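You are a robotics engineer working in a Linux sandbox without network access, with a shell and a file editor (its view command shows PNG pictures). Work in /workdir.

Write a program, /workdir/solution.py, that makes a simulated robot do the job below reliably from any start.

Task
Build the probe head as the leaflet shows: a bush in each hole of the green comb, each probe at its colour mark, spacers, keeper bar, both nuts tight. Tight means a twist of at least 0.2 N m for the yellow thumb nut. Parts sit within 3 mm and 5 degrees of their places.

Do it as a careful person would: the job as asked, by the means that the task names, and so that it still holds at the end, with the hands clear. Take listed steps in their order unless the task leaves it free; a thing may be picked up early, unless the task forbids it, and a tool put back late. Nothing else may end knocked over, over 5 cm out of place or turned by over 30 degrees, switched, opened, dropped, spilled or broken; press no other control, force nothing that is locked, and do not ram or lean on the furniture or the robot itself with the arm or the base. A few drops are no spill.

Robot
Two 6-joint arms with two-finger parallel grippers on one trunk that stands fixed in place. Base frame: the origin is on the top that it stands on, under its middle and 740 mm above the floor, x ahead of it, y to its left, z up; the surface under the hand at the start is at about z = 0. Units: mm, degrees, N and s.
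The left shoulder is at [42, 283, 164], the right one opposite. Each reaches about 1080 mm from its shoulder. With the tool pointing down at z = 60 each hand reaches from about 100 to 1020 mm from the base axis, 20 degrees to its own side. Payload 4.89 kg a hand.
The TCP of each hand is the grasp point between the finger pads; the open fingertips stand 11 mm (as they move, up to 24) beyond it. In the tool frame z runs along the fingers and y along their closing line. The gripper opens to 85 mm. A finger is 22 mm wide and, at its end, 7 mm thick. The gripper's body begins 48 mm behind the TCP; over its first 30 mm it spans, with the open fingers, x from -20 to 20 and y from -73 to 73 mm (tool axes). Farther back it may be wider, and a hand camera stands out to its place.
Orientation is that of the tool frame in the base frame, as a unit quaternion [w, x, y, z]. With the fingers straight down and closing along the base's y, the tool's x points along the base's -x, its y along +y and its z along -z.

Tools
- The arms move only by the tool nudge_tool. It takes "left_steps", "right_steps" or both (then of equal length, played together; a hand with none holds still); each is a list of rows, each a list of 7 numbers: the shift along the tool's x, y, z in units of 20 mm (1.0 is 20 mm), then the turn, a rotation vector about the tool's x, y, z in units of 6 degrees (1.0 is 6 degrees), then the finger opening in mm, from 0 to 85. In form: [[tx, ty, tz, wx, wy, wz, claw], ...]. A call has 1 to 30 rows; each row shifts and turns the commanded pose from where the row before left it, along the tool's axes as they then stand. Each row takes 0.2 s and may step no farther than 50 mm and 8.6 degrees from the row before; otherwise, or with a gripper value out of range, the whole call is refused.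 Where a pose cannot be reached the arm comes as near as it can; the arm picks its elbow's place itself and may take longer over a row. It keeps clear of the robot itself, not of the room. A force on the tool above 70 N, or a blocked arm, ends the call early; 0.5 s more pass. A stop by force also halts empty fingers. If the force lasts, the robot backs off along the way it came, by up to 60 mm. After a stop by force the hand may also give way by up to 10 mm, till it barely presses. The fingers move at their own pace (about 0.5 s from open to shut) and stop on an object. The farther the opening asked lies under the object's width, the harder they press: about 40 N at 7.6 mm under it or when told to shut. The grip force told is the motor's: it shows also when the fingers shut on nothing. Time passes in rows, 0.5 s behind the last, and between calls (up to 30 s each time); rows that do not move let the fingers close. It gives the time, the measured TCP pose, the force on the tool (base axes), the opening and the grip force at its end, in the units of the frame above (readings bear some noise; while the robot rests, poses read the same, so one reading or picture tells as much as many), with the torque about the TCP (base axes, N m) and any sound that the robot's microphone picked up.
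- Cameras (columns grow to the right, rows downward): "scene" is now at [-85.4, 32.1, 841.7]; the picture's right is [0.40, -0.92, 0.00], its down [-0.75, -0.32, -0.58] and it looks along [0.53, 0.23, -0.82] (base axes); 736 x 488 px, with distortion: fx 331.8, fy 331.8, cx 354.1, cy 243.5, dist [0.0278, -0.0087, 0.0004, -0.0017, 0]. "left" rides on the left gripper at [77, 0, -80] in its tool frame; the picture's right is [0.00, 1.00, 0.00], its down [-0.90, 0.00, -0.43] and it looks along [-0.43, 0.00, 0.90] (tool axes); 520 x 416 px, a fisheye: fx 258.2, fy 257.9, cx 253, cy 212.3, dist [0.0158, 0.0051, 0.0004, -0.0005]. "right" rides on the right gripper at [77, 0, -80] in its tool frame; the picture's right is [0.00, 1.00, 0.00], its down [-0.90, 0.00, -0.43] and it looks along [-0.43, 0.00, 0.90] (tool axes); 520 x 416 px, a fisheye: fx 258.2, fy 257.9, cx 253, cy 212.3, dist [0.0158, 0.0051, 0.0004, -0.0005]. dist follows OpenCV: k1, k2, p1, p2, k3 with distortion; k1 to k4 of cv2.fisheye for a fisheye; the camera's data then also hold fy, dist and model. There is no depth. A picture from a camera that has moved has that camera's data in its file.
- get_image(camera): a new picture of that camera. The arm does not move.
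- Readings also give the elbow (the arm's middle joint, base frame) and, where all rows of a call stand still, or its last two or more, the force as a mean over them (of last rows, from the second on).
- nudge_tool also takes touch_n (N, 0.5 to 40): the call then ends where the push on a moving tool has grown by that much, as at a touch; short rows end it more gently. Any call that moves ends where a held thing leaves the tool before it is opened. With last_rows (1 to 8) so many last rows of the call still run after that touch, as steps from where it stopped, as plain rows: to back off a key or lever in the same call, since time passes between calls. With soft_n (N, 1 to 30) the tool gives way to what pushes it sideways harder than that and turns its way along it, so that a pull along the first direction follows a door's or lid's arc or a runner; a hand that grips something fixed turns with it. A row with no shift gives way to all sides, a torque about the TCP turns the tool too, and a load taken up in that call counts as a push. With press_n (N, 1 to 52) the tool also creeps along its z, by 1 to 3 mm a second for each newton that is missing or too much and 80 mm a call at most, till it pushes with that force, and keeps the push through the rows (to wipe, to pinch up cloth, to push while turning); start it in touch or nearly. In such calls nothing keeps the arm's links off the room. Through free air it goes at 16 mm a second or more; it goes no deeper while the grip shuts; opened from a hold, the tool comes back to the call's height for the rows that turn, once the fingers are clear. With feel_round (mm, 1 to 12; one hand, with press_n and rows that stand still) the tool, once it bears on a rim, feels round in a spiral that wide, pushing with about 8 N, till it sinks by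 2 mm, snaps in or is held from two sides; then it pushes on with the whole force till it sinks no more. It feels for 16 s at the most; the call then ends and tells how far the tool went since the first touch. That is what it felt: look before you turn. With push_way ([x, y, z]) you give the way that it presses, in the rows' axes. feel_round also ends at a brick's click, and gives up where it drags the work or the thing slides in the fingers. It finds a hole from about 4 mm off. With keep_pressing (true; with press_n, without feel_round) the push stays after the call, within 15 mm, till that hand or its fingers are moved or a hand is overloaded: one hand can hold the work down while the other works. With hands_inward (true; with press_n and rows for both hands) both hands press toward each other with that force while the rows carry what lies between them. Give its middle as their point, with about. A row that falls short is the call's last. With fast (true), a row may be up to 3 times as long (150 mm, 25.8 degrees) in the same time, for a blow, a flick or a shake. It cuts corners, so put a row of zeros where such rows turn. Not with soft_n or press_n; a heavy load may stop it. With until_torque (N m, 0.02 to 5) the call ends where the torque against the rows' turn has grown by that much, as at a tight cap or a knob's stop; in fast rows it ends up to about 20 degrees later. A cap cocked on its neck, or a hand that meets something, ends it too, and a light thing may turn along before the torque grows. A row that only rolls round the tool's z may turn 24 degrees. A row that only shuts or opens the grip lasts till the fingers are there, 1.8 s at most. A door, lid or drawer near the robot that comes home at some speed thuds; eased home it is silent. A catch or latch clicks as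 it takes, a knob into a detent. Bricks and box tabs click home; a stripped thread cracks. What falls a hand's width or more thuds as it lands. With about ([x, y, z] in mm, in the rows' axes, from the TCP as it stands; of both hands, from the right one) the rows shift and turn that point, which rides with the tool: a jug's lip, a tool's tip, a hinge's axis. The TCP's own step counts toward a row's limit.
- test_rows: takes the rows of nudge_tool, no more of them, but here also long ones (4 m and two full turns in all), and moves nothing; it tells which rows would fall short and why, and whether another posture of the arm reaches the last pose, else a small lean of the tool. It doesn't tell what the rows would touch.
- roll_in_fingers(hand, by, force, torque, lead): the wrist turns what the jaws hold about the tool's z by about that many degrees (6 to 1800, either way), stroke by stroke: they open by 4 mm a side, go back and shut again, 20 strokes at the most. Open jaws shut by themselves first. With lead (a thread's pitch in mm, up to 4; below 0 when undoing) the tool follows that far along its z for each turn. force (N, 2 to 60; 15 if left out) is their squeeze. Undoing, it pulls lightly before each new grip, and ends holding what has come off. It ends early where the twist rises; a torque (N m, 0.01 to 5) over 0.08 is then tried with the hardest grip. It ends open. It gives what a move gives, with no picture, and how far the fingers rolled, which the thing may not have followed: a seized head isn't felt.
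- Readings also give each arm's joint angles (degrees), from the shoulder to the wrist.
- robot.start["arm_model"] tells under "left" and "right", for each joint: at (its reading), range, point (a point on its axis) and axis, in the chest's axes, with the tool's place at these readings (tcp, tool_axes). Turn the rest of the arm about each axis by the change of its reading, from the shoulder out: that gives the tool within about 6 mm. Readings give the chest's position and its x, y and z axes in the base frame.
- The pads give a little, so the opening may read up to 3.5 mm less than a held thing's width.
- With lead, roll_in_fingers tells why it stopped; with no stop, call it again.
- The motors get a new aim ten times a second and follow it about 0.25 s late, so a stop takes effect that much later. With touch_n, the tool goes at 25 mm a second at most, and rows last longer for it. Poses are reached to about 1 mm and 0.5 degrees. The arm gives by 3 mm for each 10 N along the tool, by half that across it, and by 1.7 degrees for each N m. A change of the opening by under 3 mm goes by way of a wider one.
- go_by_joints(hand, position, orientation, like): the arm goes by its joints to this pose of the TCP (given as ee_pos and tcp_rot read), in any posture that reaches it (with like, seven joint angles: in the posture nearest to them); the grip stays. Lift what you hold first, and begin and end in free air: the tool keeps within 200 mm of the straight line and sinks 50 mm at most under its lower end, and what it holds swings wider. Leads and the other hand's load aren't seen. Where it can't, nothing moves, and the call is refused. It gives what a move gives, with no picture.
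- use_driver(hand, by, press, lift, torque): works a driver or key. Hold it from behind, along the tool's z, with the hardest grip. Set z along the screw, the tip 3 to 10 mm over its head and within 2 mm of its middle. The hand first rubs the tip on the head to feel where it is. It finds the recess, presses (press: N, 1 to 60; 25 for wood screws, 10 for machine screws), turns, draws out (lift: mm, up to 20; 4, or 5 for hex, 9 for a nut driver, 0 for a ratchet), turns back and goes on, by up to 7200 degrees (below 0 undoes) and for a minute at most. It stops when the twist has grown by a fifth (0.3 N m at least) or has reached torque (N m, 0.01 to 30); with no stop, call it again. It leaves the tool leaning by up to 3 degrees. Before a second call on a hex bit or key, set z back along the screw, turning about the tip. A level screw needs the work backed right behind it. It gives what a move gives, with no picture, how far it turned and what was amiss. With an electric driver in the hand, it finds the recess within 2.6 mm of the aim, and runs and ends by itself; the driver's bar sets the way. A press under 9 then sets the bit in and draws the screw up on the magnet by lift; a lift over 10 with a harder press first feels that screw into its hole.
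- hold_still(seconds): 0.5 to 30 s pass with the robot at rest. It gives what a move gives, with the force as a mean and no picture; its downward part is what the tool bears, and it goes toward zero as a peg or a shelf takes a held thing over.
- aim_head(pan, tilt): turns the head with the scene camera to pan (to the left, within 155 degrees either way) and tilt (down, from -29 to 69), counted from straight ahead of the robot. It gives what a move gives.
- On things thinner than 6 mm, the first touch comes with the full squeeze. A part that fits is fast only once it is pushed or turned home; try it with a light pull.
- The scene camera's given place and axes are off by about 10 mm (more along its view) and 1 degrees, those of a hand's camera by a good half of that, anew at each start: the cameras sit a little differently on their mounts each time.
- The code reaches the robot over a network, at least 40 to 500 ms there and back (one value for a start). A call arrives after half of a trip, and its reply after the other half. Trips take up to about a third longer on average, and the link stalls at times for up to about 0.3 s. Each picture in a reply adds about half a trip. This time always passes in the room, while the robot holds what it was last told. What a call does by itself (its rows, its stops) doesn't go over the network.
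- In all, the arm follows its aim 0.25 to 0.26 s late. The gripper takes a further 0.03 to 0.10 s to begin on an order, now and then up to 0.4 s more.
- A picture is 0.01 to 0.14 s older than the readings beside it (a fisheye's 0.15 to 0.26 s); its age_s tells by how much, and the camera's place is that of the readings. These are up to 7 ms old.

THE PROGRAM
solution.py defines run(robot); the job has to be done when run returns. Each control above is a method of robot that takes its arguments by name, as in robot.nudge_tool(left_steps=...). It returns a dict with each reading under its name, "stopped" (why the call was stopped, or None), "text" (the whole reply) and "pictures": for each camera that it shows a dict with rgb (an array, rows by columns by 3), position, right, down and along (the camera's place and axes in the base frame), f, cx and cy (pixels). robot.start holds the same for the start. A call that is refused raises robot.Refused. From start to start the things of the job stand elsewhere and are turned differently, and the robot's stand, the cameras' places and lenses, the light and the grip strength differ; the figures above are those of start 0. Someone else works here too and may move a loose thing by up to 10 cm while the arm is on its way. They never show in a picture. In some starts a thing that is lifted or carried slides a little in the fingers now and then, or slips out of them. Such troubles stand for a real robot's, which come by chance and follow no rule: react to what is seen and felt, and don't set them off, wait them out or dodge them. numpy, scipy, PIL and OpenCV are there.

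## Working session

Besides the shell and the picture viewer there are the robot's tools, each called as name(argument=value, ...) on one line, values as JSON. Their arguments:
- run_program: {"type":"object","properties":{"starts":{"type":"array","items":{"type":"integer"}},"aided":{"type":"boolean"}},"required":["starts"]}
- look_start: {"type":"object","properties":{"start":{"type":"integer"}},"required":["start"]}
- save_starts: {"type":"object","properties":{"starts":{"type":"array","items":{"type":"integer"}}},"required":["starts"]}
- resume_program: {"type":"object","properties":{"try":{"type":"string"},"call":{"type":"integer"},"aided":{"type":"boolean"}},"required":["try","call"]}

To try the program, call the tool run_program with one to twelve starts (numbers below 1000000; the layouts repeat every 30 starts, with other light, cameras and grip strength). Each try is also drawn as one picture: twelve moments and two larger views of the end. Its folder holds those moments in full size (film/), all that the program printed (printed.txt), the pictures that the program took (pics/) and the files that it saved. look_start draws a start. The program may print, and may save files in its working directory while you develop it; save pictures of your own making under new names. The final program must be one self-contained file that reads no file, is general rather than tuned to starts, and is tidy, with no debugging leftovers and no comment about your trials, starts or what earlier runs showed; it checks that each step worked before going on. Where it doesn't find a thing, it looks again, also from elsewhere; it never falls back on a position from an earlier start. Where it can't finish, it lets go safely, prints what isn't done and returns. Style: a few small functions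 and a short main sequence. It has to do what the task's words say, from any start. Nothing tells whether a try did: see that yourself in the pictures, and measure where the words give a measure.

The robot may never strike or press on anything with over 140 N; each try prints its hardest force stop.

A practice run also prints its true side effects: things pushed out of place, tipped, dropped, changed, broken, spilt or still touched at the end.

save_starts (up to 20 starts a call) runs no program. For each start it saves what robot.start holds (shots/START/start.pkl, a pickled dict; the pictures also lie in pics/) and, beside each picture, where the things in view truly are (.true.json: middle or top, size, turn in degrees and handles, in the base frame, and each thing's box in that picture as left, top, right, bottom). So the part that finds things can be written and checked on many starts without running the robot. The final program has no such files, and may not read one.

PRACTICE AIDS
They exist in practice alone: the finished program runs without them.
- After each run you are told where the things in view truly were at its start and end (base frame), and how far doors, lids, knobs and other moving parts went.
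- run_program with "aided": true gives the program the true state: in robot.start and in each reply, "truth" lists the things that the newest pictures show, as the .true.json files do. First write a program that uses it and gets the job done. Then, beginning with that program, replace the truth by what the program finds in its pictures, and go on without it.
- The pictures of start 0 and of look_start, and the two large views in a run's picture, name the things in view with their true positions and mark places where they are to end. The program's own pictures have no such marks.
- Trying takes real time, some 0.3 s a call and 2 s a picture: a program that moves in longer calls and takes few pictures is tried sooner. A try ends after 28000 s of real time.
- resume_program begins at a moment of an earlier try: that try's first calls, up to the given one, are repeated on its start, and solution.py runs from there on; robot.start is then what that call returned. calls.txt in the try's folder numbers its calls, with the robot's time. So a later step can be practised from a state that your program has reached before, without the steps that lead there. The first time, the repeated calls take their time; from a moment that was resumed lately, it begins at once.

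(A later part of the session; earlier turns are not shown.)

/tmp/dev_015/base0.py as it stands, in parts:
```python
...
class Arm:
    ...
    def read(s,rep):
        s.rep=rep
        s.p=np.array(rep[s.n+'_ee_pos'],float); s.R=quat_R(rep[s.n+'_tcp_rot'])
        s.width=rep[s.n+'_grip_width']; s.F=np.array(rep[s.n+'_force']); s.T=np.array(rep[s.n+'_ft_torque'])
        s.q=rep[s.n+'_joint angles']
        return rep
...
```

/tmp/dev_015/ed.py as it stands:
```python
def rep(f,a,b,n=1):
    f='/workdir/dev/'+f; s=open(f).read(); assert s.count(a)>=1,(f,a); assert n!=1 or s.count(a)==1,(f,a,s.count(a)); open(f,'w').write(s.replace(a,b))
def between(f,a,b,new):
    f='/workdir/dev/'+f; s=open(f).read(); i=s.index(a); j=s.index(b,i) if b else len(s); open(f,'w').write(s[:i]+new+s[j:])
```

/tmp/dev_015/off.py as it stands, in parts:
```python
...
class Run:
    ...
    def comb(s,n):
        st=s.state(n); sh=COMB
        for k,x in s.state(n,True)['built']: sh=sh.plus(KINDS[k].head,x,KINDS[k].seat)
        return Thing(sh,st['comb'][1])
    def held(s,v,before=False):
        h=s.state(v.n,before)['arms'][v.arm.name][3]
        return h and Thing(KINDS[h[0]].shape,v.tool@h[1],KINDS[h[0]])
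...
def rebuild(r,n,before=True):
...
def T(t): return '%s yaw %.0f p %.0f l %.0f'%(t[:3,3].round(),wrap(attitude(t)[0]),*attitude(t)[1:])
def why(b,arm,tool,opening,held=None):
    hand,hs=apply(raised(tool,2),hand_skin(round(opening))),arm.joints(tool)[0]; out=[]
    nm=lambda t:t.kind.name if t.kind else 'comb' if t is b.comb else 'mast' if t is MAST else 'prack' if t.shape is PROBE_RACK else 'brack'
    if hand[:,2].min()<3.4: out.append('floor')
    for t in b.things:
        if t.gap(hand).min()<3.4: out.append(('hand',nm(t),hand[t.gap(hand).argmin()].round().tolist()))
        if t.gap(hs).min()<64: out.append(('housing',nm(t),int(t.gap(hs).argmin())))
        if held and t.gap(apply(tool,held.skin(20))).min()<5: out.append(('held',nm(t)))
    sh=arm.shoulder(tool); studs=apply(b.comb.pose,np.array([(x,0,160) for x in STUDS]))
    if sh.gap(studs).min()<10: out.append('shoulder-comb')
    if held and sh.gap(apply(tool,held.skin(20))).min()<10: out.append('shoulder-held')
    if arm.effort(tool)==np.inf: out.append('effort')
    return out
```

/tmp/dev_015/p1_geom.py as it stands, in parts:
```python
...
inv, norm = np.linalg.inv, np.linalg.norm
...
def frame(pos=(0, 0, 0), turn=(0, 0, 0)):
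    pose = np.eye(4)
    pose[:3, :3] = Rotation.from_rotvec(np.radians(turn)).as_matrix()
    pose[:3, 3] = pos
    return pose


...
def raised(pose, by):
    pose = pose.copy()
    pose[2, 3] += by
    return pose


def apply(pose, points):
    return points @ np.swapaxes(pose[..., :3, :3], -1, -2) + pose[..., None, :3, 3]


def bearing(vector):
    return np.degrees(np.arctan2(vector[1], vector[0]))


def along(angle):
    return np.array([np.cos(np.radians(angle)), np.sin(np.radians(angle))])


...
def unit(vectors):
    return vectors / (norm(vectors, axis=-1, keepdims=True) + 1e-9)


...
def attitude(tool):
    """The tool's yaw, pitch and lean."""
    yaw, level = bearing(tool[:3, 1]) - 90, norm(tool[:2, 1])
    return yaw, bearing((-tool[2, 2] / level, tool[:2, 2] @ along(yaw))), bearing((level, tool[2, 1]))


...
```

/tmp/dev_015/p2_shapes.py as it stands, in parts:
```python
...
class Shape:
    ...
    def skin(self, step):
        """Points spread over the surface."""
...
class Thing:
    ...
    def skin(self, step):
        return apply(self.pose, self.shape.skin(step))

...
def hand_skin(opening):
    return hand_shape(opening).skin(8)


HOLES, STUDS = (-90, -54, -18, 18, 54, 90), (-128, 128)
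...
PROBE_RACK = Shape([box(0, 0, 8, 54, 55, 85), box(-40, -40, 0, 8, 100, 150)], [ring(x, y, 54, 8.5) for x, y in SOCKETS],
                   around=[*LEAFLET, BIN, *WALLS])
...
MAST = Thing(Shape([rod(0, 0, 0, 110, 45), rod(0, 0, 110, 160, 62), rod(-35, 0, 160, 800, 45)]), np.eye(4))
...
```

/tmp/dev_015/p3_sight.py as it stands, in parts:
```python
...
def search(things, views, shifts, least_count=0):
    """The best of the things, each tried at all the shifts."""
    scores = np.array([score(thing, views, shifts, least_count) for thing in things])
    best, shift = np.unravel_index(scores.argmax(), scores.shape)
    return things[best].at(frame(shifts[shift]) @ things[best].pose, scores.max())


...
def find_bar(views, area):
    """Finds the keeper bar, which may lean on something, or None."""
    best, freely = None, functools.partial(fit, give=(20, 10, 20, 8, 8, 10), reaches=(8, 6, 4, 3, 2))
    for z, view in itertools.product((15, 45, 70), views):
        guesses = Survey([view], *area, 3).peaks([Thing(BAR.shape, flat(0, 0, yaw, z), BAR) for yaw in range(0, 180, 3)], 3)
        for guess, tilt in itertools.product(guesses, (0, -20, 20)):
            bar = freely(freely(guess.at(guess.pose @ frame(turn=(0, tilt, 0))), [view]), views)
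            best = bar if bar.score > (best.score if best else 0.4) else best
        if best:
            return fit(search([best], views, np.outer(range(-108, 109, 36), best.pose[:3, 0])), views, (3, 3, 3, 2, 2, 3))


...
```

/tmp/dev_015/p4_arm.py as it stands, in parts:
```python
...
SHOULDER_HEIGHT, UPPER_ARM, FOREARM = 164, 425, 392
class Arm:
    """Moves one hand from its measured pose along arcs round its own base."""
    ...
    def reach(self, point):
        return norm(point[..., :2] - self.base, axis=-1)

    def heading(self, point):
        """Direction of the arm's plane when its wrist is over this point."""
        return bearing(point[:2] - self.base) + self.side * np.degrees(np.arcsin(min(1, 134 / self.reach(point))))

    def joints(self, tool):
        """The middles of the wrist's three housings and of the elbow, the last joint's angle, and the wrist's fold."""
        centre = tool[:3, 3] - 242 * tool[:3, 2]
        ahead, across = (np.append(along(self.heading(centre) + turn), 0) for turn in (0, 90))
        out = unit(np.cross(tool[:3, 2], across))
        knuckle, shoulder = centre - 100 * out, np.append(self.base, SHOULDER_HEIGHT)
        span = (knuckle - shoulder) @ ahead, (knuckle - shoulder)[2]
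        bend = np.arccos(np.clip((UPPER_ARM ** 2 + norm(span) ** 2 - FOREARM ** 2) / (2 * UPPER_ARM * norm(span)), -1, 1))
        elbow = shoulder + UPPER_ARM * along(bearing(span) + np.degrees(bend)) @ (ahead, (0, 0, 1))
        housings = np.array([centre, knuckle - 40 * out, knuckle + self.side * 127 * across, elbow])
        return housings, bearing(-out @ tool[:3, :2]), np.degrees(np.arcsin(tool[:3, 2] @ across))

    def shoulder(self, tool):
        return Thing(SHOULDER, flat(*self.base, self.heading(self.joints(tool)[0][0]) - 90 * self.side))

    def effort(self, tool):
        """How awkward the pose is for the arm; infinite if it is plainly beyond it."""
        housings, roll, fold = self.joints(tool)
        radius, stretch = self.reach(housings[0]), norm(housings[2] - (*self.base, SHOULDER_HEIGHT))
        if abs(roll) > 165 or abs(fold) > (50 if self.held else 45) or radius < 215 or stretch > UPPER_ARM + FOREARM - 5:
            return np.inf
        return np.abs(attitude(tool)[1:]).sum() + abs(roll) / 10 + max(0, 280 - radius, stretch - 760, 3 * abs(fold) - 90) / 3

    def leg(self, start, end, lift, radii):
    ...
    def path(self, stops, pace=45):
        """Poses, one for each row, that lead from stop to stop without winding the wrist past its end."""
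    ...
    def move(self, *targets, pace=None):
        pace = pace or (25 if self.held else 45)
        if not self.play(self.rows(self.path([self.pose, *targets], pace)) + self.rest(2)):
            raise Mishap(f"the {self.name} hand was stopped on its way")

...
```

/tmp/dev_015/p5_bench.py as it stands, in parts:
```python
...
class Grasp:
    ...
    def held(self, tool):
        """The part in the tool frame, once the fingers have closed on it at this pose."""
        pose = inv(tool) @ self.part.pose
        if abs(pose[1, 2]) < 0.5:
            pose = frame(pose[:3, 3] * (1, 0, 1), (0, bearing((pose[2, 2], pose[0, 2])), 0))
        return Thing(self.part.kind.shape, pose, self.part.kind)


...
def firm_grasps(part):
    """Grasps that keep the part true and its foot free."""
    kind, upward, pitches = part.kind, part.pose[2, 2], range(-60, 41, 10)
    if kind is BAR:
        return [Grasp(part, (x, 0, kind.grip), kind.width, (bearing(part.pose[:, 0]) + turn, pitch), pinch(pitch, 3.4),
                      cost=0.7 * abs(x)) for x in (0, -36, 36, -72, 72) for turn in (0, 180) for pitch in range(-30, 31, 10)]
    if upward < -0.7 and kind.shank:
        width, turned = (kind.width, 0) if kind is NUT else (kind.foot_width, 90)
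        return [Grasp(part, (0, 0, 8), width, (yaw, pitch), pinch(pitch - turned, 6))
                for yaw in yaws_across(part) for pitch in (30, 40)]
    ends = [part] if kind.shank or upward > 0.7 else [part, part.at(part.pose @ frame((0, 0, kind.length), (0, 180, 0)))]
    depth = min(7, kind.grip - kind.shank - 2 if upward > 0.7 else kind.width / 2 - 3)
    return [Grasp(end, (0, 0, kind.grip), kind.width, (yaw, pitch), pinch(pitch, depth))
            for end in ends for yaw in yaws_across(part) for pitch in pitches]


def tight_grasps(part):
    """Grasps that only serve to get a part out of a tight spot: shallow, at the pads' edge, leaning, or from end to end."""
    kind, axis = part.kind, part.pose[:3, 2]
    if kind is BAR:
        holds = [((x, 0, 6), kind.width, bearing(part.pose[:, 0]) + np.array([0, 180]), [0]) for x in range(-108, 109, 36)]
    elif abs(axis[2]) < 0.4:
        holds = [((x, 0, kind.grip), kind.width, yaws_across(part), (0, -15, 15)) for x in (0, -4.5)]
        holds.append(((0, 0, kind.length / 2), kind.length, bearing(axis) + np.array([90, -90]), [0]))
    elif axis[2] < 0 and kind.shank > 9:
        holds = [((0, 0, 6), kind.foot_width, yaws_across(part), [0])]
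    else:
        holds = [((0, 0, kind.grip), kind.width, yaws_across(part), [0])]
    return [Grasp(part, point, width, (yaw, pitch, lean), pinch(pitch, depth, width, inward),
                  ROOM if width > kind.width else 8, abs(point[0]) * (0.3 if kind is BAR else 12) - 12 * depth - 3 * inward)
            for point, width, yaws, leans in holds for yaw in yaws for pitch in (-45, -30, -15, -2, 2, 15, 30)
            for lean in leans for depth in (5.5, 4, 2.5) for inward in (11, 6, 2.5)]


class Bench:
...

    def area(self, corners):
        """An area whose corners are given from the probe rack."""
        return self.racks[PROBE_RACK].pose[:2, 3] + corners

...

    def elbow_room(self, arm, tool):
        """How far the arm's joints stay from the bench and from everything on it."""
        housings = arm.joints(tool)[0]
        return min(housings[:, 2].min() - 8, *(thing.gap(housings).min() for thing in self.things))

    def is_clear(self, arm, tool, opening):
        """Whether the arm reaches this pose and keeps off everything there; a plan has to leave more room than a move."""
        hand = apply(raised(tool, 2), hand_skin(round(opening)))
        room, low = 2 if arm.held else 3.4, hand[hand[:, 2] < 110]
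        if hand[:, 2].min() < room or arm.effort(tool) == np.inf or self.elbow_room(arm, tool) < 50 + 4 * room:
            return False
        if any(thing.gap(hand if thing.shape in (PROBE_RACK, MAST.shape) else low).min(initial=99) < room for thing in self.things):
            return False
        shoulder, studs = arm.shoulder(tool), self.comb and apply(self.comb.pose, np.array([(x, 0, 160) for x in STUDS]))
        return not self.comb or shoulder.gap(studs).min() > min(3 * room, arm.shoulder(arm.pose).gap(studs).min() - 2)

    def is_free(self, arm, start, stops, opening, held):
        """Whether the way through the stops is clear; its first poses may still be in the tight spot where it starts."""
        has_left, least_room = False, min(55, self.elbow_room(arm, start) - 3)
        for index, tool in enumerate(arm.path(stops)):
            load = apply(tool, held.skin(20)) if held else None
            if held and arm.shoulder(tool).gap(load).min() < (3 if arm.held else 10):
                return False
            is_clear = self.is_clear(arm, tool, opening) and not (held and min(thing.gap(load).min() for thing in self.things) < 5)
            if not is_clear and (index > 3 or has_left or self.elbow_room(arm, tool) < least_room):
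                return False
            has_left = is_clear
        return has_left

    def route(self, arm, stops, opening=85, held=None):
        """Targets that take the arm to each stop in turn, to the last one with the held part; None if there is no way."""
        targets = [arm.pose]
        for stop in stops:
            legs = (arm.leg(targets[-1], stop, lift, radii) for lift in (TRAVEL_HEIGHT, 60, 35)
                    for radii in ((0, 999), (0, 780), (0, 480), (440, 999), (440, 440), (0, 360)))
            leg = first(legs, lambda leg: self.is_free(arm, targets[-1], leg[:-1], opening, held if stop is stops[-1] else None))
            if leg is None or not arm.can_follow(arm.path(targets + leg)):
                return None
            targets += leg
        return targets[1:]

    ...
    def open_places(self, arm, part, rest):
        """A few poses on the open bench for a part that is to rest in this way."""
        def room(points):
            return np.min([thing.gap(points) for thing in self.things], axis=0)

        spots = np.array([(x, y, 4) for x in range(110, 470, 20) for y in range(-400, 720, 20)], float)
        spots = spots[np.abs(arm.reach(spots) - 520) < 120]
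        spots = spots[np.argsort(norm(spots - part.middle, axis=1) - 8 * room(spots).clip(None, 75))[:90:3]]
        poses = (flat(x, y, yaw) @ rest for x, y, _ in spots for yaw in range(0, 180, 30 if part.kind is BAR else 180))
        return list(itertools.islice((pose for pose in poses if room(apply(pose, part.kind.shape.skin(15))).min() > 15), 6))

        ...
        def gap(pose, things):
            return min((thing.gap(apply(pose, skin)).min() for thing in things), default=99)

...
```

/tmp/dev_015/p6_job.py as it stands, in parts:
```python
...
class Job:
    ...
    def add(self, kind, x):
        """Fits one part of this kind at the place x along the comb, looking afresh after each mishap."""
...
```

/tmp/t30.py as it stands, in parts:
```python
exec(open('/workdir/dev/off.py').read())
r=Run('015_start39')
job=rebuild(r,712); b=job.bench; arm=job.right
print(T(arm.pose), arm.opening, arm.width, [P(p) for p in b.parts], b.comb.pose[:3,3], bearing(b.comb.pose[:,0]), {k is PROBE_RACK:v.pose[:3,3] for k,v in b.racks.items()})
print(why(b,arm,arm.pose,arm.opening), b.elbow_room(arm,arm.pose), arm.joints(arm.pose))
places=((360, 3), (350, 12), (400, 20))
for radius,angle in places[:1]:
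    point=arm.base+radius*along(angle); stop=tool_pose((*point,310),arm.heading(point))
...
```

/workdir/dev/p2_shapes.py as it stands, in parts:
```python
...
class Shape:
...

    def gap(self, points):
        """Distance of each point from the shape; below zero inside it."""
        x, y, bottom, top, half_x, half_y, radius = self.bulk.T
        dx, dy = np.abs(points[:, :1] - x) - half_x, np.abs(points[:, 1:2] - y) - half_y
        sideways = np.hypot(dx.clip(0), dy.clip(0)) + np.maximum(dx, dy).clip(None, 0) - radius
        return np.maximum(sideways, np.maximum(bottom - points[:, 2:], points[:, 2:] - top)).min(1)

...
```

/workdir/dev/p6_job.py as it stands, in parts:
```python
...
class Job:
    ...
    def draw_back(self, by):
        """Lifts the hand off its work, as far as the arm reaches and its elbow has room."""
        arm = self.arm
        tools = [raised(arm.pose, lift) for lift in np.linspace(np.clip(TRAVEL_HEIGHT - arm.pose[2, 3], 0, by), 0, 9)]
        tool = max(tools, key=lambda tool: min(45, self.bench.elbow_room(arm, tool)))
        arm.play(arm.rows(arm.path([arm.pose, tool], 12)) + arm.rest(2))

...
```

```bash
cd /workdir; cat > /tmp/t34.py <<'E'
exec(open('/workdir/dev/off.py').read())
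import os,re,collections
res=collections.defaultdict(list)
for run in sorted(glob.glob('/workdir/runs/01[45]_*')):
    run=os.path.basename(run); r=Run(run); arms={n:Arm(r.R,n) for n in('left','right')}
    for i,(name,kw,rep) in enumerate(r.log):
        if 'left_ee_pos' in rep:
            for a in arms.values(): a.read(rep)
        if name=='test_rows' and 'fetch' in kw['tag']:
            a=arms['left' if 'left_steps' in kw else 'right']; rows=kw[a.name+'_steps']; pose=a.pose; poses=[]
            for row in rows:
                pose=pose@frame(np.array(row[:3])*20,np.array(row[3:6])*6); poses.append(pose)
            m=re.search(r'\(row (\d+): ([^;]*); short by ([\d.]+)',rep['text'])
            def feat(p):
                hs=a.joints(p)[0]; sh=np.append(a.base,164)
                return round(a.shoulder(p).gap(apply(p,hand_skin(43))).min()), round(norm(hs[2]-a.side*127*np.append(along(a.heading(hs[0])+90),0)-sh)), round(a.reach(hs[0]))
            if m: 
                p=poses[int(m[1])-1]; res[m[2]].append((run,i,a.name,T(p),feat(p),float(m[3])))
            elif 'every row' in rep['text']:
                f=np.array([feat(p) for p in poses if a.reach(p[:3,3])<400] or [(99,999,999)]); res['ok'].append(tuple(f.min(0).tolist()))
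for k,v in res.items():
    print(k,len(v))
    if k=='ok': print(sorted(v)[:20]); print(sorted(v,key=lambda f:f[1])[:20]); continue
    seen=set()
    for e in v:
        if e[3] in seen or 'other' in k: continue
        seen.add(e[3]); print('  ',e)
E
OMP_NUM_THREADS=1 python /tmp/t34.py | cut -c1-400 | head -n 120
```

```text
ok 1544
[(-8, 248, 250), (-8, 248, 250), (-6, 228, 252), (-6, 228, 252), (-6, 228, 252), (-3, 246, 266), (-3, 246, 266), (-3, 246, 266), (4, 227, 252), (4, 227, 252), (4, 229, 252), (4, 229, 252), (4, 229, 252), (4, 250, 252), (4, 251, 252), (5, 244, 281), (5, 244, 281), (5, 244, 281), (5, 266, 259), (6, 228, 258)]
[(26, 200, 234), (26, 200, 234), (26, 200, 234), (29, 200, 235), (29, 200, 235), (29, 200, 235), (25, 200, 235), (25, 200, 235), (25, 200, 235), (50, 205, 241), (50, 205, 241), (50, 205, 241), (23, 206, 220), (23, 206, 220), (23, 206, 220), (24, 206, 220), (24, 206, 220), (24, 206, 220), (50, 207, 241), (50, 207, 241)]
the arm would meet the robot's body 349
   ('014_start1', 465, 'left', '[247. 458. 185.] yaw 90 p -20 l 0', (7, 321, 222), 43.0)
   ('014_start1', 467, 'left', '[247. 460. 226.] yaw 90 p -30 l 0', (-3, 367, 247), 6.0)
   ('014_start1', 469, 'left', '[247. 458. 185.] yaw -90 p 20 l -0', (7, 321, 222), 41.0)
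   ('014_start1', 471, 'left', '[247. 494.  81.] yaw 90 p -10 l 0', (-20, 230, 220), 35.0)
   ('014_start1', 473, 'left', '[247. 494.  81.] yaw 90 p -20 l 0', (-17, 248, 244), 17.0)
   ('014_start1', 475, 'left', '[247. 496.  47.] yaw 90 p -30 l 0', (-5, 245, 272), 7.0)
   ('014_start1', 540, 'right', '[ 225. -253.   38.] yaw 13 p 0 l -0', (25, 200, 234), 6.0)
   ('014_start1', 542, 'right', '[ 225. -253.   38.] yaw -2 p 0 l -0', (24, 200, 234), 6.0)
   ('014_start1', 544, 'right', '[ 225. -253.   38.] yaw 28 p 0 l -0', (24, 200, 234), 6.0)
   ('014_start1', 546, 'right', '[ 225. -253.   38.] yaw -17 p 0 l 0', (27, 200, 234), 6.0)
   ('014_start1', 548, 'right', '[ 225. -253.   38.] yaw 43 p 0 l -0', (30, 200, 234), 5.0)
   ('014_start1', 550, 'right', '[ 225. -253.   38.] yaw -32 p 0 l 0', (38, 200, 234), 5.0)
   ('014_start1', 552, 'right', '[ 225. -253.   38.] yaw 58 p 0 l -0', (37, 200, 234), 5.0)
   ('014_start1', 554, 'right', '[ 225. -253.   38.] yaw -47 p 0 l 0', (54, 200, 234), 8.0)
   ('014_start1', 556, 'right', '[ 225. -253.   38.] yaw 73 p 0 l -0', (43, 200, 234), 5.0)
   ('014_start1', 558, 'right', '[ 225. -253.   38.] yaw -62 p 0 l 0', (57, 200, 234), 5.0)
   ('014_start1', 560, 'right', '[ 225. -253.   38.] yaw 88 p -0 l -0', (58, 200, 234), 5.0)
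   ('014_start1', 562, 'right', '[ 225. -253.   38.] yaw -77 p 0 l 0', (59, 200, 234), 6.0)
   ('014_start1', 564, 'right', '[ 225. -253.   38.] yaw 103 p -0 l -0', (59, 200, 234), 5.0)
   ('014_start1', 566, 'right', '[ 225. -253.   38.] yaw -92 p 0 l 0', (58, 200, 234), 6.0)
   ('014_start1', 568, 'right', '[ 225. -253.   38.] yaw 118 p -0 l -0', (57, 200, 234), 5.0)
   ('014_start1', 570, 'right', '[ 225. -253.   38.] yaw -107 p -0 l 0', (58, 200, 234), 6.0)
   ('014_start49', 497, 'right', '[ 91. -15.  90.] yaw -0 p 0 l 0', (244, 356, 406), 33.0)
   ('015_start31', 485, 'left', '[247. 457. 190.] yaw 90 p -20 l -0', (7, 326, 222), 19.0)
   ('015_start31', 487, 'left', '[247. 459. 190.] yaw 90 p -30 l -0', (-3, 336, 247), 26.0)
   ('015_start31', 489, 'left', '[267. 447. 190.] yaw -83 p 19 l 0', (9, 323, 223), 23.0)
   ('015_start31', 491, 'left', '[248. 494.  81.] yaw 90 p -10 l -0', (-20, 230, 220), 35.0)
   ('015_start31', 493, 'left', '[248. 493.  81.] yaw 90 p -20 l -0', (-16, 248, 244), 19.0)
   ('015_start31', 495, 'left', '[248. 495.  47.] yaw 90 p -30 l -0', (-5, 245, 272), 16.0)
   ('015_start31', 559, 'left', '[248. 458. 185.] yaw 89 p -20 l -0', (8, 322, 224), 6.0)
   ('015_start31', 561, 'left', '[248. 460. 185.] yaw 89 p -30 l -0', (-2, 333, 248), 7.0)
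   ('015_start31', 563, 'left', '[248. 458. 185.] yaw -91 p 20 l 0', (8, 322, 224), 13.0)
   ('015_start31', 565, 'left', '[248. 494.  80.] yaw 89 p -10 l -0', (-19, 231, 221), 29.0)
   ('015_start31', 567, 'left', '[248. 494.  81.] yaw 89 p -20 l -0', (-15, 248, 245), 7.0)
   ('015_start31', 599, 'right', '[ 213. -343.  113.] yaw -25 p -20 l -0', (-24, 267, 232), 7.0)
   ('015_start31', 623, 'right', '[ 225. -253.   38.] yaw 7 p 0 l 0', (26, 200, 234), 8.0)
   ('015_start31', 625, 'right', '[ 225. -253.   38.] yaw 22 p 0 l -0', (24, 200, 234), 6.0)
   ('015_start31', 627, 'right', '[ 225. -253.   38.] yaw -8 p 0 l 0', (25, 200, 234), 6.0)
   ('015_start31', 629, 'right', '[ 225. -253.   38.] yaw 37 p 0 l -0', (27, 200, 234), 8.0)
   ('015_start31', 631, 'right', '[ 225. -253.   38.] yaw -23 p 0 l 0', (31, 200, 234), 8.0)
   ('015_start31', 633, 'right', '[ 225. -253.   38.] yaw 52 p 0 l -0', (37, 200, 234), 6.0)
   ('015_start31', 635, 'right', '[ 225. -253.   38.] yaw -38 p 0 l 0', (43, 200, 234), 5.0)
   ('015_start31', 637, 'right', '[ 225. -253.   38.] yaw 67 p 0 l -0', (40, 200, 234), 5.0)
   ('015_start31', 639, 'right', '[ 225. -253.   38.] yaw -53 p 0 l 0', (59, 200, 234), 5.0)
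   ('015_start31', 641, 'right', '[ 225. -253.   38.] yaw 82 p 0 l -0', (53, 200, 234), 5.0)
   ('015_start31', 643, 'right', '[ 225. -253.   38.] yaw -68 p 0 l 0', (58, 200, 234), 6.0)
   ('015_start31', 645, 'right', '[ 225. -253.   38.] yaw 97 p 0 l -0', (60, 200, 234), 8.0)
   ('015_start31', 647, 'right', '[ 225. -253.   38.] yaw -83 p -0 l 0', (60, 200, 234), 6.0)
   ('015_start31', 649, 'right', '[ 225. -253.   38.] yaw 112 p -0 l -0', (58, 200, 234), 6.0)
   ('015_start31', 651, 'right', '[ 225. -253.   38.] yaw -98 p -0 l 0', (58, 200, 234), 6.0)
   ('015_start31', 653, 'right', '[ 225. -253.   38.] yaw 127 p -0 l -0', (59, 200, 234), 6.0)
   ('015_start31', 815, 'right', '[ 225. -253.   38.] yaw 11 p 0 l -0', (27, 200, 235), 5.0)
   ('015_start31', 817, 'right', '[ 225. -253.   38.] yaw -4 p 0 l -0', (25, 200, 235), 5.0)
   ('015_start31', 819, 'right', '[ 225. -253.   38.] yaw 26 p 0 l -0', (25, 200, 235), 5.0)
   ('015_start31', 821, 'right', '[ 225. -253.   38.] yaw -19 p 0 l -0', (29, 200, 235), 5.0)
   ('015_start31', 823, 'right', '[ 225. -253.   38.] yaw 41 p 0 l -0', (29, 200, 235), 5.0)
   ('015_start31', 825, 'right', '[ 225. -253.   38.] yaw -34 p 0 l -0', (40, 200, 235), 5.0)
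   ('015_start31', 852, 'right', '[ 213. -342.  112.] yaw -24 p -20 l 0', (-23, 267, 233), 9.0)
   ('015_start31', 1050, 'right', '[ 225. -253.   38.] yaw 16 p 0 l -0', (25, 200, 235), 6.0)
   ('015_start31', 1052, 'right', '[ 225. -253.   38.] yaw 1 p 0 l -0', (25, 200, 235), 6.0)
   ('015_start31', 1054, 'right', '[ 225. -253.   38.] yaw 31 p 0 l -0', (25, 200, 235), 6.0)
   ('015_start31', 1056, 'right', '[ 225. -253.   38.] yaw -14 p 0 l -0', (27, 200, 235), 6.0)
   ('015_start31', 1058, 'right', '[ 225. -253.   38.] yaw -29 p 0 l -0', (36, 200, 235), 6.0)
   ('015_start31', 1060, 'right', '[ 225. -253.   38.] yaw -44 p 0 l 0', (52, 200, 235), 3.0)
   ('015_start31', 1062, 'right', '[ 225. -253.   38.] yaw -59 p 0 l 0', (58, 200, 235), 5.0)
   ('015_start31', 1064, 'right', '[ 225. -253.   38.] yaw 91 p -0 l -0', (59, 200, 235), 5.0)
   ('015_start31', 1066, 'right', '[ 225. -253.   38.] yaw -74 p 0 l 0', (59, 200, 235), 6.0)
   ('015_start31', 1068, 'right', '[ 225. -253.   38.] yaw 106 p -0 l -0', (59, 200, 235), 6.0)
   ('015_start31', 1070, 'right', '[ 225. -253.   38.] yaw -89 p 0 l 0', (59, 200, 235), 4.0)
   ('015_start31', 1072, 'right', '[ 225. -253.   38.] yaw 121 p -0 l -0', (58, 200, 235), 5.0)
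   ('015_start31', 1074, 'right', '[ 225. -253.   38.] yaw -104 p 0 l 0', (59, 200, 235), 5.0)
   ('015_start31', 1076, 'right', '[ 225. -253.   38.] yaw 136 p -0 l -0', (61, 200, 235), 6.0)
   ('015_start31', 1078, 'right', '[ 225. -253.   38.] yaw -119 p 0 l 0', (64, 200, 235), 5.0)
   ('015_start31', 1080, 'right', '[ 225. -253.   38.] yaw 151 p -0 l 0', (69, 200, 235), 5.0)
   ('015_start36', 186, 'left', '[366. 371.  56.] yaw 6 p 20 l -0', (69, 185, 231), 33.0)
   ('015_start36', 436, 'left', '[198. 495. 223.] yaw 90 p -30 l 0', (-9, 364, 240), 14.0)
   ('015_start36', 438, 'left', '[198. 531.  45.] yaw 90 p -30 l 0', (-6, 244, 270), 33.0)
   ('015_start36', 440, 'left', '[198. 528.  80.] yaw 90 p -20 l 0', (-26, 244, 236), 34.0)
   ('015_start36', 544, 'left', '[199. 495. 185.] yaw 90 p -30 l -0', (-10, 330, 240), 19.0)
   ('015_start36', 546, 'left', '[199. 530.  47.] yaw 90 p -30 l -0', (-7, 245, 270), 27.0)
   ('015_start36', 548, 'left', '[199. 528.  81.] yaw 90 p -20 l -0', (-27, 245, 236), 34.0)
   ('015_start36', 559, 'left', '[199. 464. 227.] yaw 90 p -45 l -0', (-29, 363, 256), 8.0)
   ('015_start36', 562, 'left', '[199. 496. 185.] yaw 90 p -30 l -0', (-9, 331, 241), 16.0)
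   ('015_start36', 565, 'left', '[199. 532.  45.] yaw 90 p -30 l -0', (-6, 245, 271), 26.0)
   ('015_start36', 568, 'left', '[199. 531. 115.] yaw 90 p -15 l -0', (-27, 263, 222), 10.0)
   ('015_start36', 714, 'left', '[198. 494. 184.] yaw 90 p -30 l 0', (-11, 329, 239), 25.0)
   ('015_start36', 716, 'left', '[198. 530.  46.] yaw 90 p -30 l 0', (-8, 244, 269), 39.0)
   ('015_start36', 718, 'left', '[198. 527.  80.] yaw 90 p -20 l 0', (-28, 244, 235), 37.0)
   ('015_start36', 729, 'left', '[198. 463. 227.] yaw 90 p -45 l 0', (-29, 363, 255), 13.0)
   ('015_start36', 732, 'left', '[198. 495. 184.] yaw 90 p -30 l 0', (-9, 330, 240), 22.0)
   ('015_start36', 738, 'left', '[198. 499. 149.] yaw 90 p -45 l 0', (-9, 320, 286), 46.0)
   ('015_start36', 740, 'left', '[198. 530. 114.] yaw 90 p -15 l 0', (-28, 262, 222), 13.0)
   ('015_start36', 759, 'left', '[198. 526. 114.] yaw 90 p -15 l 0', (-29, 260, 218), 18.0)
   ('015_start36', 1007, 'left', '[198. 494. 184.] yaw 90 p -30 l -0', (-10, 330, 240), 26.0)
   ('015_start36', 1009, 'left', '[198. 530.  45.] yaw 90 p -30 l -0', (-7, 244, 270), 39.0)
   ('015_start36', 1011, 'left', '[198. 528. 114.] yaw 90 p -20 l -0', (-21, 270, 236), 4.0)
   ('015_start36', 1022, 'left', '[198. 463. 225.] yaw 90 p -45 l -0', (-28, 362, 255), 15.0)
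   ('015_start36', 1025, 'left', '[198. 496. 184.] yaw 90 p -30 l -0', (-9, 330, 241), 25.0)
   ('015_start36', 1028, 'left', '[198. 532.  44.] yaw 90 p -30 l -0', (-6, 244, 271), 38.0)
   ('015_start36', 1031, 'left', '[198. 499. 184.] yaw 90 p -45 l -0', (-8, 346, 286), 15.0)
   ('015_start36', 1032, 'left', '[198. 531. 114.] yaw 90 p -15 l 0', (-29, 261, 222), 15.0)
   ('015_start36', 1046, 'left', '[198. 463. 225.] yaw 90 p -45 l 0', (-28, 362, 255), 15.0)
   ('015_start36', 1052, 'left', '[198. 495. 184.] yaw 90 p -30 l -0', (-9, 330, 240), 25.0)
   ('015_start38', 507, 'right', '[ 237. -265.   30.] yaw 13 p 0 l -0', (26, 196, 236), 15.0)
   ('015_start38', 509, 'right', '[ 237. -265.   30.] yaw -2 p 0 l -0', (26, 196, 236), 15.0)
   ('015_start38', 580, 'right', '[ 237. -265.   29.] yaw 9 p 0 l -0', (27, 196, 236), 12.0)
   ('015_start38', 582, 'right', '[ 237. -265.   29.] yaw -6 p 0 l -0', (26, 196, 236), 11.0)
   ('015_start40', 642, 'right', '[ 277. -402.   69.] yaw -63 p 0 l 0', (8, 211, 217), 10.0)
   ('015_start40', 643, 'right', '[ 277. -402.   99.] yaw -33 p 0 l 0', (5, 233, 217), 16.0)
   ('015_start40', 647, 'right', '[ 277. -402.   29.] yaw -63 p 0 l 0', (8, 186, 218), 26.0)
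   ('015_start40', 649, 'right', '[ 277. -402.   29.] yaw -78 p 0 l 0', (20, 186, 218), 29.0)
   ('015_start40', 651, 'right', '[ 277. -402.   29.] yaw -93 p 0 l 0', (37, 186, 218), 27.0)
   ('015_start40', 653, 'right', '[ 277. -402.   29.] yaw -108 p 0 l 0', (37, 186, 218), 28.0)
   ('015_start40', 655, 'right', '[ 277. -402.   29.] yaw -123 p -0 l 0', (40, 186, 218), 28.0)
   ('015_start40', 780, 'right', '[ 277. -402.   68.] yaw -55 p 0 l 0', (4, 210, 217), 37.0)
   ('015_start40', 782, 'right', '[ 277. -402.   29.] yaw -70 p 0 l 0', (12, 186, 217), 31.0)
```

```bash
cd /workdir; cat > /tmp/e1.py <<'E'
exec(open('/workdir/dev/ed.py').read())
rep('p4_arm.py','''"""The middles of the wrist's three housings and of the elbow, the last joint's angle, and the wrist's fold."""''',
 '''"""The middles of the wrist's three housings and of the elbow's two, the last joint's angle, and the wrist's fold."""''')
rep('p4_arm.py','''housings = np.array([centre, knuckle - 40 * out, knuckle + self.side * 127 * across, elbow])''',
 '''housings = np.array([centre, knuckle - 40 * out, knuckle + 127 * outward, elbow, elbow - 150 * outward])''')
rep('p4_arm.py','''        out = unit(np.cross(tool[:3, 2], across))
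''','''        out, outward = unit(np.cross(tool[:3, 2], across)), self.side * across
''')
rep('p4_arm.py','''        if abs(roll) > 165 or abs(fold) > (50 if self.held else 45) or radius < 215 or stretch > UPPER_ARM + FOREARM - 5:
            return np.inf
        return np.abs(attitude(tool)[1:]).sum() + abs(roll) / 10 + max(0, 280 - radius, stretch - 760, 3 * abs(fold) - 90) / 3
''','''        if abs(roll) > 165 or abs(fold) > (50 if self.held else 45) or radius < 215 or not 203 < stretch < 812:
            return np.inf
        strain = max(0, 280 - radius, stretch - 760, 4 * (225 - stretch), 3 * abs(fold) - 90)
        return np.abs(attitude(tool)[1:]).sum() + abs(roll) / 10 + strain / 3
''')
between('p5_bench.py','    def elbow_room(','    def route(','''    def elbow_room(self, arm, tool):
        """How far each of the arm's joints stays from the bench and from everything on it."""
        housings = arm.joints(tool)[0]
        return np.min([housings[:, 2] - 8, *(thing.gap(housings) for thing in self.things)], axis=0)

    def is_clear(self, arm, tool, opening, enough=99):
        """Whether the arm reaches this pose and keeps off everything there; a plan has to leave more room than a move."""
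        hand = apply(raised(tool, 2), hand_skin(round(opening)))
        room, low, shoulder = 2 if arm.held else 3.4, hand[hand[:, 2] < 110], arm.shoulder(tool)
        if hand[:, 2].min() < room or arm.effort(tool) == np.inf or shoulder.gap(hand).min() < 3 * room - 8:
            return False
        if (self.elbow_room(arm, tool) < np.minimum(50 + 4 * room, enough)).any():
            return False
        if any(thing.gap(hand if thing.shape in (PROBE_RACK, MAST.shape) else low).min(initial=99) < room for thing in self.things):
            return False
        studs = self.comb and apply(self.comb.pose, np.array([(x, 0, 160) for x in STUDS]))
        return not self.comb or shoulder.gap(studs).min() > min(3 * room, arm.shoulder(arm.pose).gap(studs).min() - 2)

    def is_free(self, arm, start, stops, opening, held):
        """Whether the way through the stops is clear; from a tight spot the hand has to get out at once, the joints in time."""
        has_left, enough = False, self.elbow_room(arm, start) - 3
        for index, tool in enumerate(arm.path(stops)):
            load = apply(tool, held.skin(20)) if held else None
            if held and arm.shoulder(tool).gap(load).min() < (3 if arm.held else 10):
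                return False
            is_clear = self.is_clear(arm, tool, opening, enough) and not (held and self.gap(load).min() < 5)
            if not is_clear and (index > 3 or has_left or (self.elbow_room(arm, tool) < enough.clip(None, 55)).any()):
                return False
            has_left = is_clear
        return has_left

''')
rep('p5_bench.py','''        housings = arm.joints(tool)[0]
        return np.min([housings[:, 2] - 8, *(thing.gap(housings) for thing in self.things)], axis=0)
''','''        housings = arm.joints(tool)[0]
        return np.minimum(housings[:, 2] - 8, self.gap(housings))
''')
rep('p5_bench.py','''    def area(self, corners):''','''    def gap(self, points):
        """Distance of each point from the nearest thing."""
        return np.min([thing.gap(points) for thing in self.things], axis=0)

    def area(self, corners):''')
rep('p5_bench.py','''        def room(points):
            return np.min([thing.gap(points) for thing in self.things], axis=0)

''','')
rep('p5_bench.py','8 * room(spots)','8 * self.gap(spots)')
rep('p5_bench.py','if room(apply(pose, part.kind.shape.skin(15)))','if self.gap(apply(pose, part.kind.shape.skin(15)))')
rep('p6_job.py','min(45, self.bench.elbow_room(arm, tool))','min(45, *self.bench.elbow_room(arm, tool))')
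# rolled bar
rep('p5_bench.py','if abs(pose[1, 2]) < 0.5:','if abs(pose[1, 2]) < 0.85:')
rep('p5_bench.py','''                      cost=0.7 * abs(x)) for x in (0, -36, 36, -72, 72) for turn in (0, 180) for pitch in range(-30, 31, 10)]''',
'''                      cost=0.7 * abs(x)) for x in (0, -36, 36, -72, 72) for turn in (0, 180) for pitch in range(-30, 31, 10)
                if abs(part.pose[2, 1]) < 0.2]''')
rep('p5_bench.py','''        holds = [((x, 0, 6), kind.width, bearing(part.pose[:, 0]) + np.array([0, 180]), [0]) for x in range(-108, 109, 36)]
''','''        roll, yaws = abs(part.pose[2, 1]), bearing(part.pose[:, 0]) + np.array([0, 180])
        holds = [((x, 0, 6) - 9 * roll * part.pose[2, :3], kind.width, yaws, (0, -15, 15) if roll > 0.2 else [0])
                 for x in range(-108, 109, 36)]
''')
rep('p3_sight.py','itertools.product((15, 45, 70), views)','itertools.product((15, 45, 70, 100), views)')
E
python /tmp/e1.py; sed -i "s/        if t.gap(hs).min()<64/        if t.gap(hs).min()<64/; s/    if arm.effort(tool)==np.inf: out.append('effort')/    if arm.effort(tool)==np.inf: out.append('effort')\n    if sh.gap(hand).min()<2.2: out.append('shoulder-hand')/" dev/off.py
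cat > /tmp/t35.py <<'E'
exec(open('/workdir/dev/off.py').read())
import os
# executed poses that the new model would refuse, and poses from which there is no way to park
for run in sorted(glob.glob('/workdir/runs/015_*')):
    run=os.path.basename(run); r=Run(run); seen=set(); first_n=next(e[0] for e in r.ev if e[1]=='add')
    for i,(name,kw,rep) in enumerate(r.log):
        if name=='nudge_tool' and i>first_n:
            job=rebuild(r,i); b=job.bench; arm=job.left if 'left_steps' in kw else job.right; arm.held=None
            key=tuple((arm.pose[:3]/(.1,.1,.1,25)).round().ravel())
            if key in seen: continue
            seen.add(key)
            room=b.elbow_room(arm,arm.pose)
            if room[4]<64 and room[:4].min()>=64 or arm.effort(arm.pose)==np.inf: print(run,i,kw['tag'],arm.name,T(arm.pose),room.round(),why(b,arm,arm.pose,arm.width),flush=True)
E
OMP_NUM_THREADS=1 python /tmp/t35.py | cut -c1-220 | head -n 70;  OMP_NUM_THREADS=1 python /tmp/t30.py | head -n 8 | cut -c1-200
```

```text
015_start31 45 add/fetch/pick left [316. 416.  64.] yaw 23 p -0 l -0 [259. 250. 259. 282. 146.] ['effort']
015_start31 501 add/fetch/pick left [246. 493.  86.] yaw -90 p 10 l -0 [287. 308. 303. 100. 114.] ['effort']
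015_start31 504 add/fetch/pick left [247. 494.  49.] yaw -90 p 10 l 1 [250. 271. 265. 113. 136.] ['effort']
015_start31 530 add/fetch/pick right [238. 399. 138.] yaw 90 p 10 l 0 [284. 233. 220. 208.  63.] [('housing', 'mast', 4)]
015_start31 531 add/fetch/pick right [250. 450.  86.] yaw 90 p 10 l -0 [286. 202. 211. 200.  50.] [('housing', 'mast', 4)]
015_start31 534 add/fetch/pick right [247. 454.  48.] yaw 90 p 9 l 0 [249. 201. 209. 199.  50.] [('housing', 'mast', 4)]
015_start31 539 add/inspect right [246. 452.  92.] yaw 89 p 9 l -1 [292. 208. 215. 197.  47.] [('housing', 'mast', 4)]
015_start31 540 add/inspect right [247. 451. 153.] yaw 89 p 9 l -1 [331. 269. 245. 197.  47.] [('housing', 'mast', 4)]
015_start31 548 add/survey right [204. 405. 196.] yaw 34 p -7 l 0 [346. 290. 279. 190.  40.] [('housing', 'mast', 4)]
015_start31 621 add/fetch/examine right [ 226. -253.   79.] yaw 11 p 0 l -0 [221. 220. 220. 201. 322.] ['effort']
015_start31 735 add/survey left [242. 491. 196.] yaw 28 p -7 l -0 [397. 350. 383. 120.  53.] [('housing', 'mast', 4)]
015_start31 830 add/fetch/pick right [ 224. -254.   81.] yaw 56 p -0 l -0 [223. 222. 222. 200. 326.] ['effort']
015_start31 832 add/fetch/pick right [ 225. -252.   43.] yaw 56 p -0 l 0 [208. 192. 185. 209. 297.] ['effort']
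015_start31 862 add/fetch/pick right [ 221. -341.   42.] yaw 14 p -20 l -0 [170. 213. 201. 273. 207.] ['effort']
015_start31 1088 add/fetch/pick right [ 228. -252.   41.] yaw 31 p -10 l -0 [210. 203. 196. 217. 273.] ['effort']
015_start32 757 add/fetch/pick right [ 176. -196.   32.] yaw 31 p -10 l 0 [184. 195. 188.  94. 223.] ['effort']
015_start32 759 add/fetch/pick right [ 176. -195.   31.] yaw 31 p -10 l -0 [187. 194. 187.  95. 223.] ['effort']
015_start36 101 add/fetch/pick left [270. 476.  66.] yaw 37 p -10 l 0 [256. 262. 273. 221. 136.] ['effort']
015_start36 124 add/fetch/pick left [271. 355.  68.] yaw 6 p -10 l 0 [248. 232. 284. 328. 178.] ['effort']
015_start36 202 add/insert/aim left [305. 116. 117.] yaw 171 p -40 l 0 [144. 126. 160. 391. 277.] ['effort']
015_start36 207 add/insert left [304. 116. 108.] yaw 171 p -40 l 0 [143. 117. 161. 382. 265.] ['effort']
015_start36 208 add/insert left [304. 116.  87.] yaw 171 p -40 l 0 [144.  96. 151. 362. 236.] ['effort']
015_start36 578 add/fetch/pick left [199. 568.  61.] yaw 90 p -15 l -1 [256. 294. 283. 182. 274.] ['effort']
015_start36 804 add/survey right [ -89. -166.  198.] yaw 149 p -7 l -0 [126. 250. 193.  65.  43.] [('housing', 'prack', 4)]
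015_start36 817 add/survey right [-120. -176.  193.] yaw 164 p -14 l -0 [169. 261. 167. 110.  59.] [('housing', 'prack', 4)]
015_start38 471 add/fetch/pick left [295. 503.  85.] yaw 90 p -0 l -0 [289. 241. 289. 198. 117.] ['effort']
015_start38 474 add/fetch/pick left [300. 505.  43.] yaw 90 p 0 l -1 [247. 227. 246. 236. 172.] ['effort']
015_start38 505 add/fetch/examine right [ 237. -264.   70.] yaw 7 p 0 l 0 [212. 212. 212. 171. 296.] ['effort']
015_start38 590 add/fetch/pick right [ 238. -264.   30.] yaw 9 p -10 l -0 [169. 193. 186. 183. 249.] ['effort']
015_start38 639 add/fetch/pick right [ 244. -186.   71.] yaw 1 p 10 l -0 [213. 197. 194. 129. 260.] ['effort']
015_start38 641 add/fetch/pick right [ 244. -184.   62.] yaw -14 p 14 l 2 [194. 200. 177. 135. 260.] ['effort']
015_start38 642 add/fetch/pick right [ 243. -186.   33.] yaw -14 p 14 l 2 [194. 201. 149. 164. 288.] ['effort']
015_start38 644 add/fetch/pick right [ 240. -184.   31.] yaw -27 p 24 l 5 [150. 192. 128. 194. 273.] ['effort']
015_start38 646 add/fetch/pick right [ 240. -184.   45.] yaw -27 p 24 l 5 [150. 192. 141. 172. 281.] ['effort']
015_start39 521 add/fetch/pick left [296. 555.  46.] yaw 90 p -0 l -1 [238. 185. 249. 248. 221.] ['effort']
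015_start39 688 add/fetch/examine right [ 282. -268.   70.] yaw 5 p -0 l -0 [212. 212. 168. 137. 255.] ['effort']
015_start39 693 add/fetch/pick right [ 279. -266.   71.] yaw -73 p 0 l 0 [213. 213. 170. 135. 260.] ['effort']
015_start39 695 add/fetch/pick right [ 280. -268.   64.] yaw -81 p -0 l -0 [206. 206. 167. 139. 252.] ['effort']
015_start39 696 add/fetch/pick right [ 280. -269.   33.] yaw -81 p -0 l -0 [175. 176. 167. 142. 238.] ['effort']
015_start39 700 add/fetch/pick right [ 280. -268.   47.] yaw -80 p 2 l -0 [189. 189. 173. 136. 249.] ['effort']
015_start39 703 add/fetch/put_down right [163. -29.  85.] yaw 45 p 39 l 0 [113. 173. 119. 197. 260.] ['effort']
015_start39 705 add/fetch/put_down right [161. -28.  32.] yaw 45 p 39 l -0 [ 84. 128. 121. 272. 157.] ['effort']
015_start39 708 add/fetch/put_down right [160. -28.  57.] yaw 45 p 39 l -0 [ 86. 153. 122. 254. 205.] ['effort']
015_start39 709 add/inspect right [161. -28.  92.] yaw 45 p 39 l -0 [117. 173. 121. 181. 249.] ['effort']
015_start40 176 add/fetch/pick left [426. 256.  41.] yaw -63 p 30 l 0 [154. 156. 202. 390. 266.] ['effort']
015_start40 529 add/fetch/pick left [297. 456.  83.] yaw 90 p 0 l 0 [240. 224. 287. 223.  99.] ['effort']
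015_start40 531 add/fetch/pick left [298. 454.  46.] yaw 90 p 0 l -1 [232. 201. 248. 238. 128.] ['effort']
015_start40 557 add/fetch/examine right [ 247. -244.   74.] yaw 12 p -0 l 0 [216. 216. 216. 208. 299.] ['effort']
015_start40 564 add/fetch/pick right [ 247. -242.   62.] yaw 14 p 1 l -0 [219. 212. 202. 208. 295.] ['effort']
015_start40 565 add/fetch/pick right [ 247. -240.   30.] yaw 14 p 1 l -0 [218. 212. 171. 219. 269.] [('hand', 'prack', [257.0, -266.0, 10.0]), 'effort']
015_start40 568 add/fetch/pick right [ 246. -242.   32.] yaw 15 p -0 l -0 [219. 210. 175. 219. 269.] [('hand', 'prack', [260.0, -252.0, 10.0]), 'effort']
015_start40 569 add/fetch/pick right [ 245. -242.   46.] yaw 15 p -0 l -0 [219. 210. 188. 214. 280.] ['effort']
015_start40 645 add/fetch/examine right [ 271. -400.  100.] yaw -3 p 0 l -0 [242. 241. 220. 250. 100.] ['effort', 'shoulder-hand']
015_start40 657 add/inspect right [ 273. -401.  134.] yaw -3 p 0 l -0 [269. 276. 219. 252. 102.] ['effort']
015_start40 778 add/fetch/examine right [ 281. -400.   67.] yaw -63 p 0 l 0 [209. 208. 208. 260. 111.] ['effort']
015_start41 533 add/fetch/pick left [292. 551.  46.] yaw 88 p 0 l -0 [250. 245. 249. 244. 215.] ['effort']
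015_start41 579 add/fetch/pick right [ 275. -219.   37.] yaw 27 p 0 l -0 [179. 179. 179. 125. 257.] ['effort']
015_start41 581 add/fetch/pick right [ 276. -220.   38.] yaw 27 p -0 l -0 [180. 180. 180. 125. 258.] ['effort']
015_start41 602 add/fetch/examine right [ 267. -263.   70.] yaw 5 p -0 l 0 [212. 213. 170. 129. 268.] ['effort']
015_start41 607 add/fetch/pick right [ 271. -268.   71.] yaw -111 p -0 l 0 [213. 213. 166. 134. 263.] ['effort']
015_start41 609 add/fetch/pick right [ 267. -266.   60.] yaw -111 p -0 l 0 [202. 201. 168. 133. 261.] ['effort']
015_start41 610 add/fetch/pick right [ 268. -266.   30.] yaw -111 p 0 l -0 [172. 173. 168. 137. 244.] ['effort']
015_start47 177 add/insert left [208. 170.  86.] yaw 10 p 20 l 0 [153. 188. 196. 465. 392.] ['effort']
015_start47 476 add/fetch/pick left [298. 556.  46.] yaw 90 p -1 l -2 [250. 240. 250. 248. 225.] ['effort']
015_start47 478 add/fetch/pick left [297. 555.  45.] yaw 90 p -0 l -3 [249. 237. 247. 242. 221.] ['effort']
015_start47 533 add/fetch/pick right [ 234. -122.   32.] yaw -9 p 32 l 0 [ 88. 157. 114. 205. 237.] ['effort']
015_start47 535 add/fetch/pick right [ 235. -123.   34.] yaw -8 p 31 l 0 [ 93. 158. 117. 198. 242.] ['effort']
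015_start6 100 add/fetch/pick left [270. 355.  67.] yaw 6 p -10 l -0 [249. 231. 274. 326. 176.] ['effort']
015_start6 123 add/fetch/pick left [270. 476.  65.] yaw 37 p -10 l -0 [265. 261. 282. 219. 136.] ['effort']
015_start6 580 add/fetch/pick left [199. 568.  45.] yaw 90 p -17 l 1 [239. 279. 268. 210. 288.] ['effort']
[161. -28. 181.] yaw 45 p 39 l -0 85 84.7 ['nu90(169,-19,10 t0)'] [238.22 203.02  -0.  ] 44.426133540457286 {True: array([398.24, -65.36,   0.  ]), False: array([398.24, 515.14,  -0.  ])}
[('housing', 'prack', 3)] [116.26 172.19 209.25  45.59 113.4 ] (array([[  53.79, -134.62,  369.75],
       [   3.61, -234.16,  285.06],
       [ 131.36, -262.89,  309.25],
       [   6.75, -525.65,  572.2 ],
       [-127.2 , -458.13,  572.2 ]]), np.float64(-14.290710265064405), np.float64(-11.313560238448638))
stop []
185 (0, 999) False [(0, [('housing', 'prack', 3)]), (1, [('housing', 'prack', 3)]), (2, [('housing', 'prack', 3)]), (3, [('housing', 'prack', 3)])]
```

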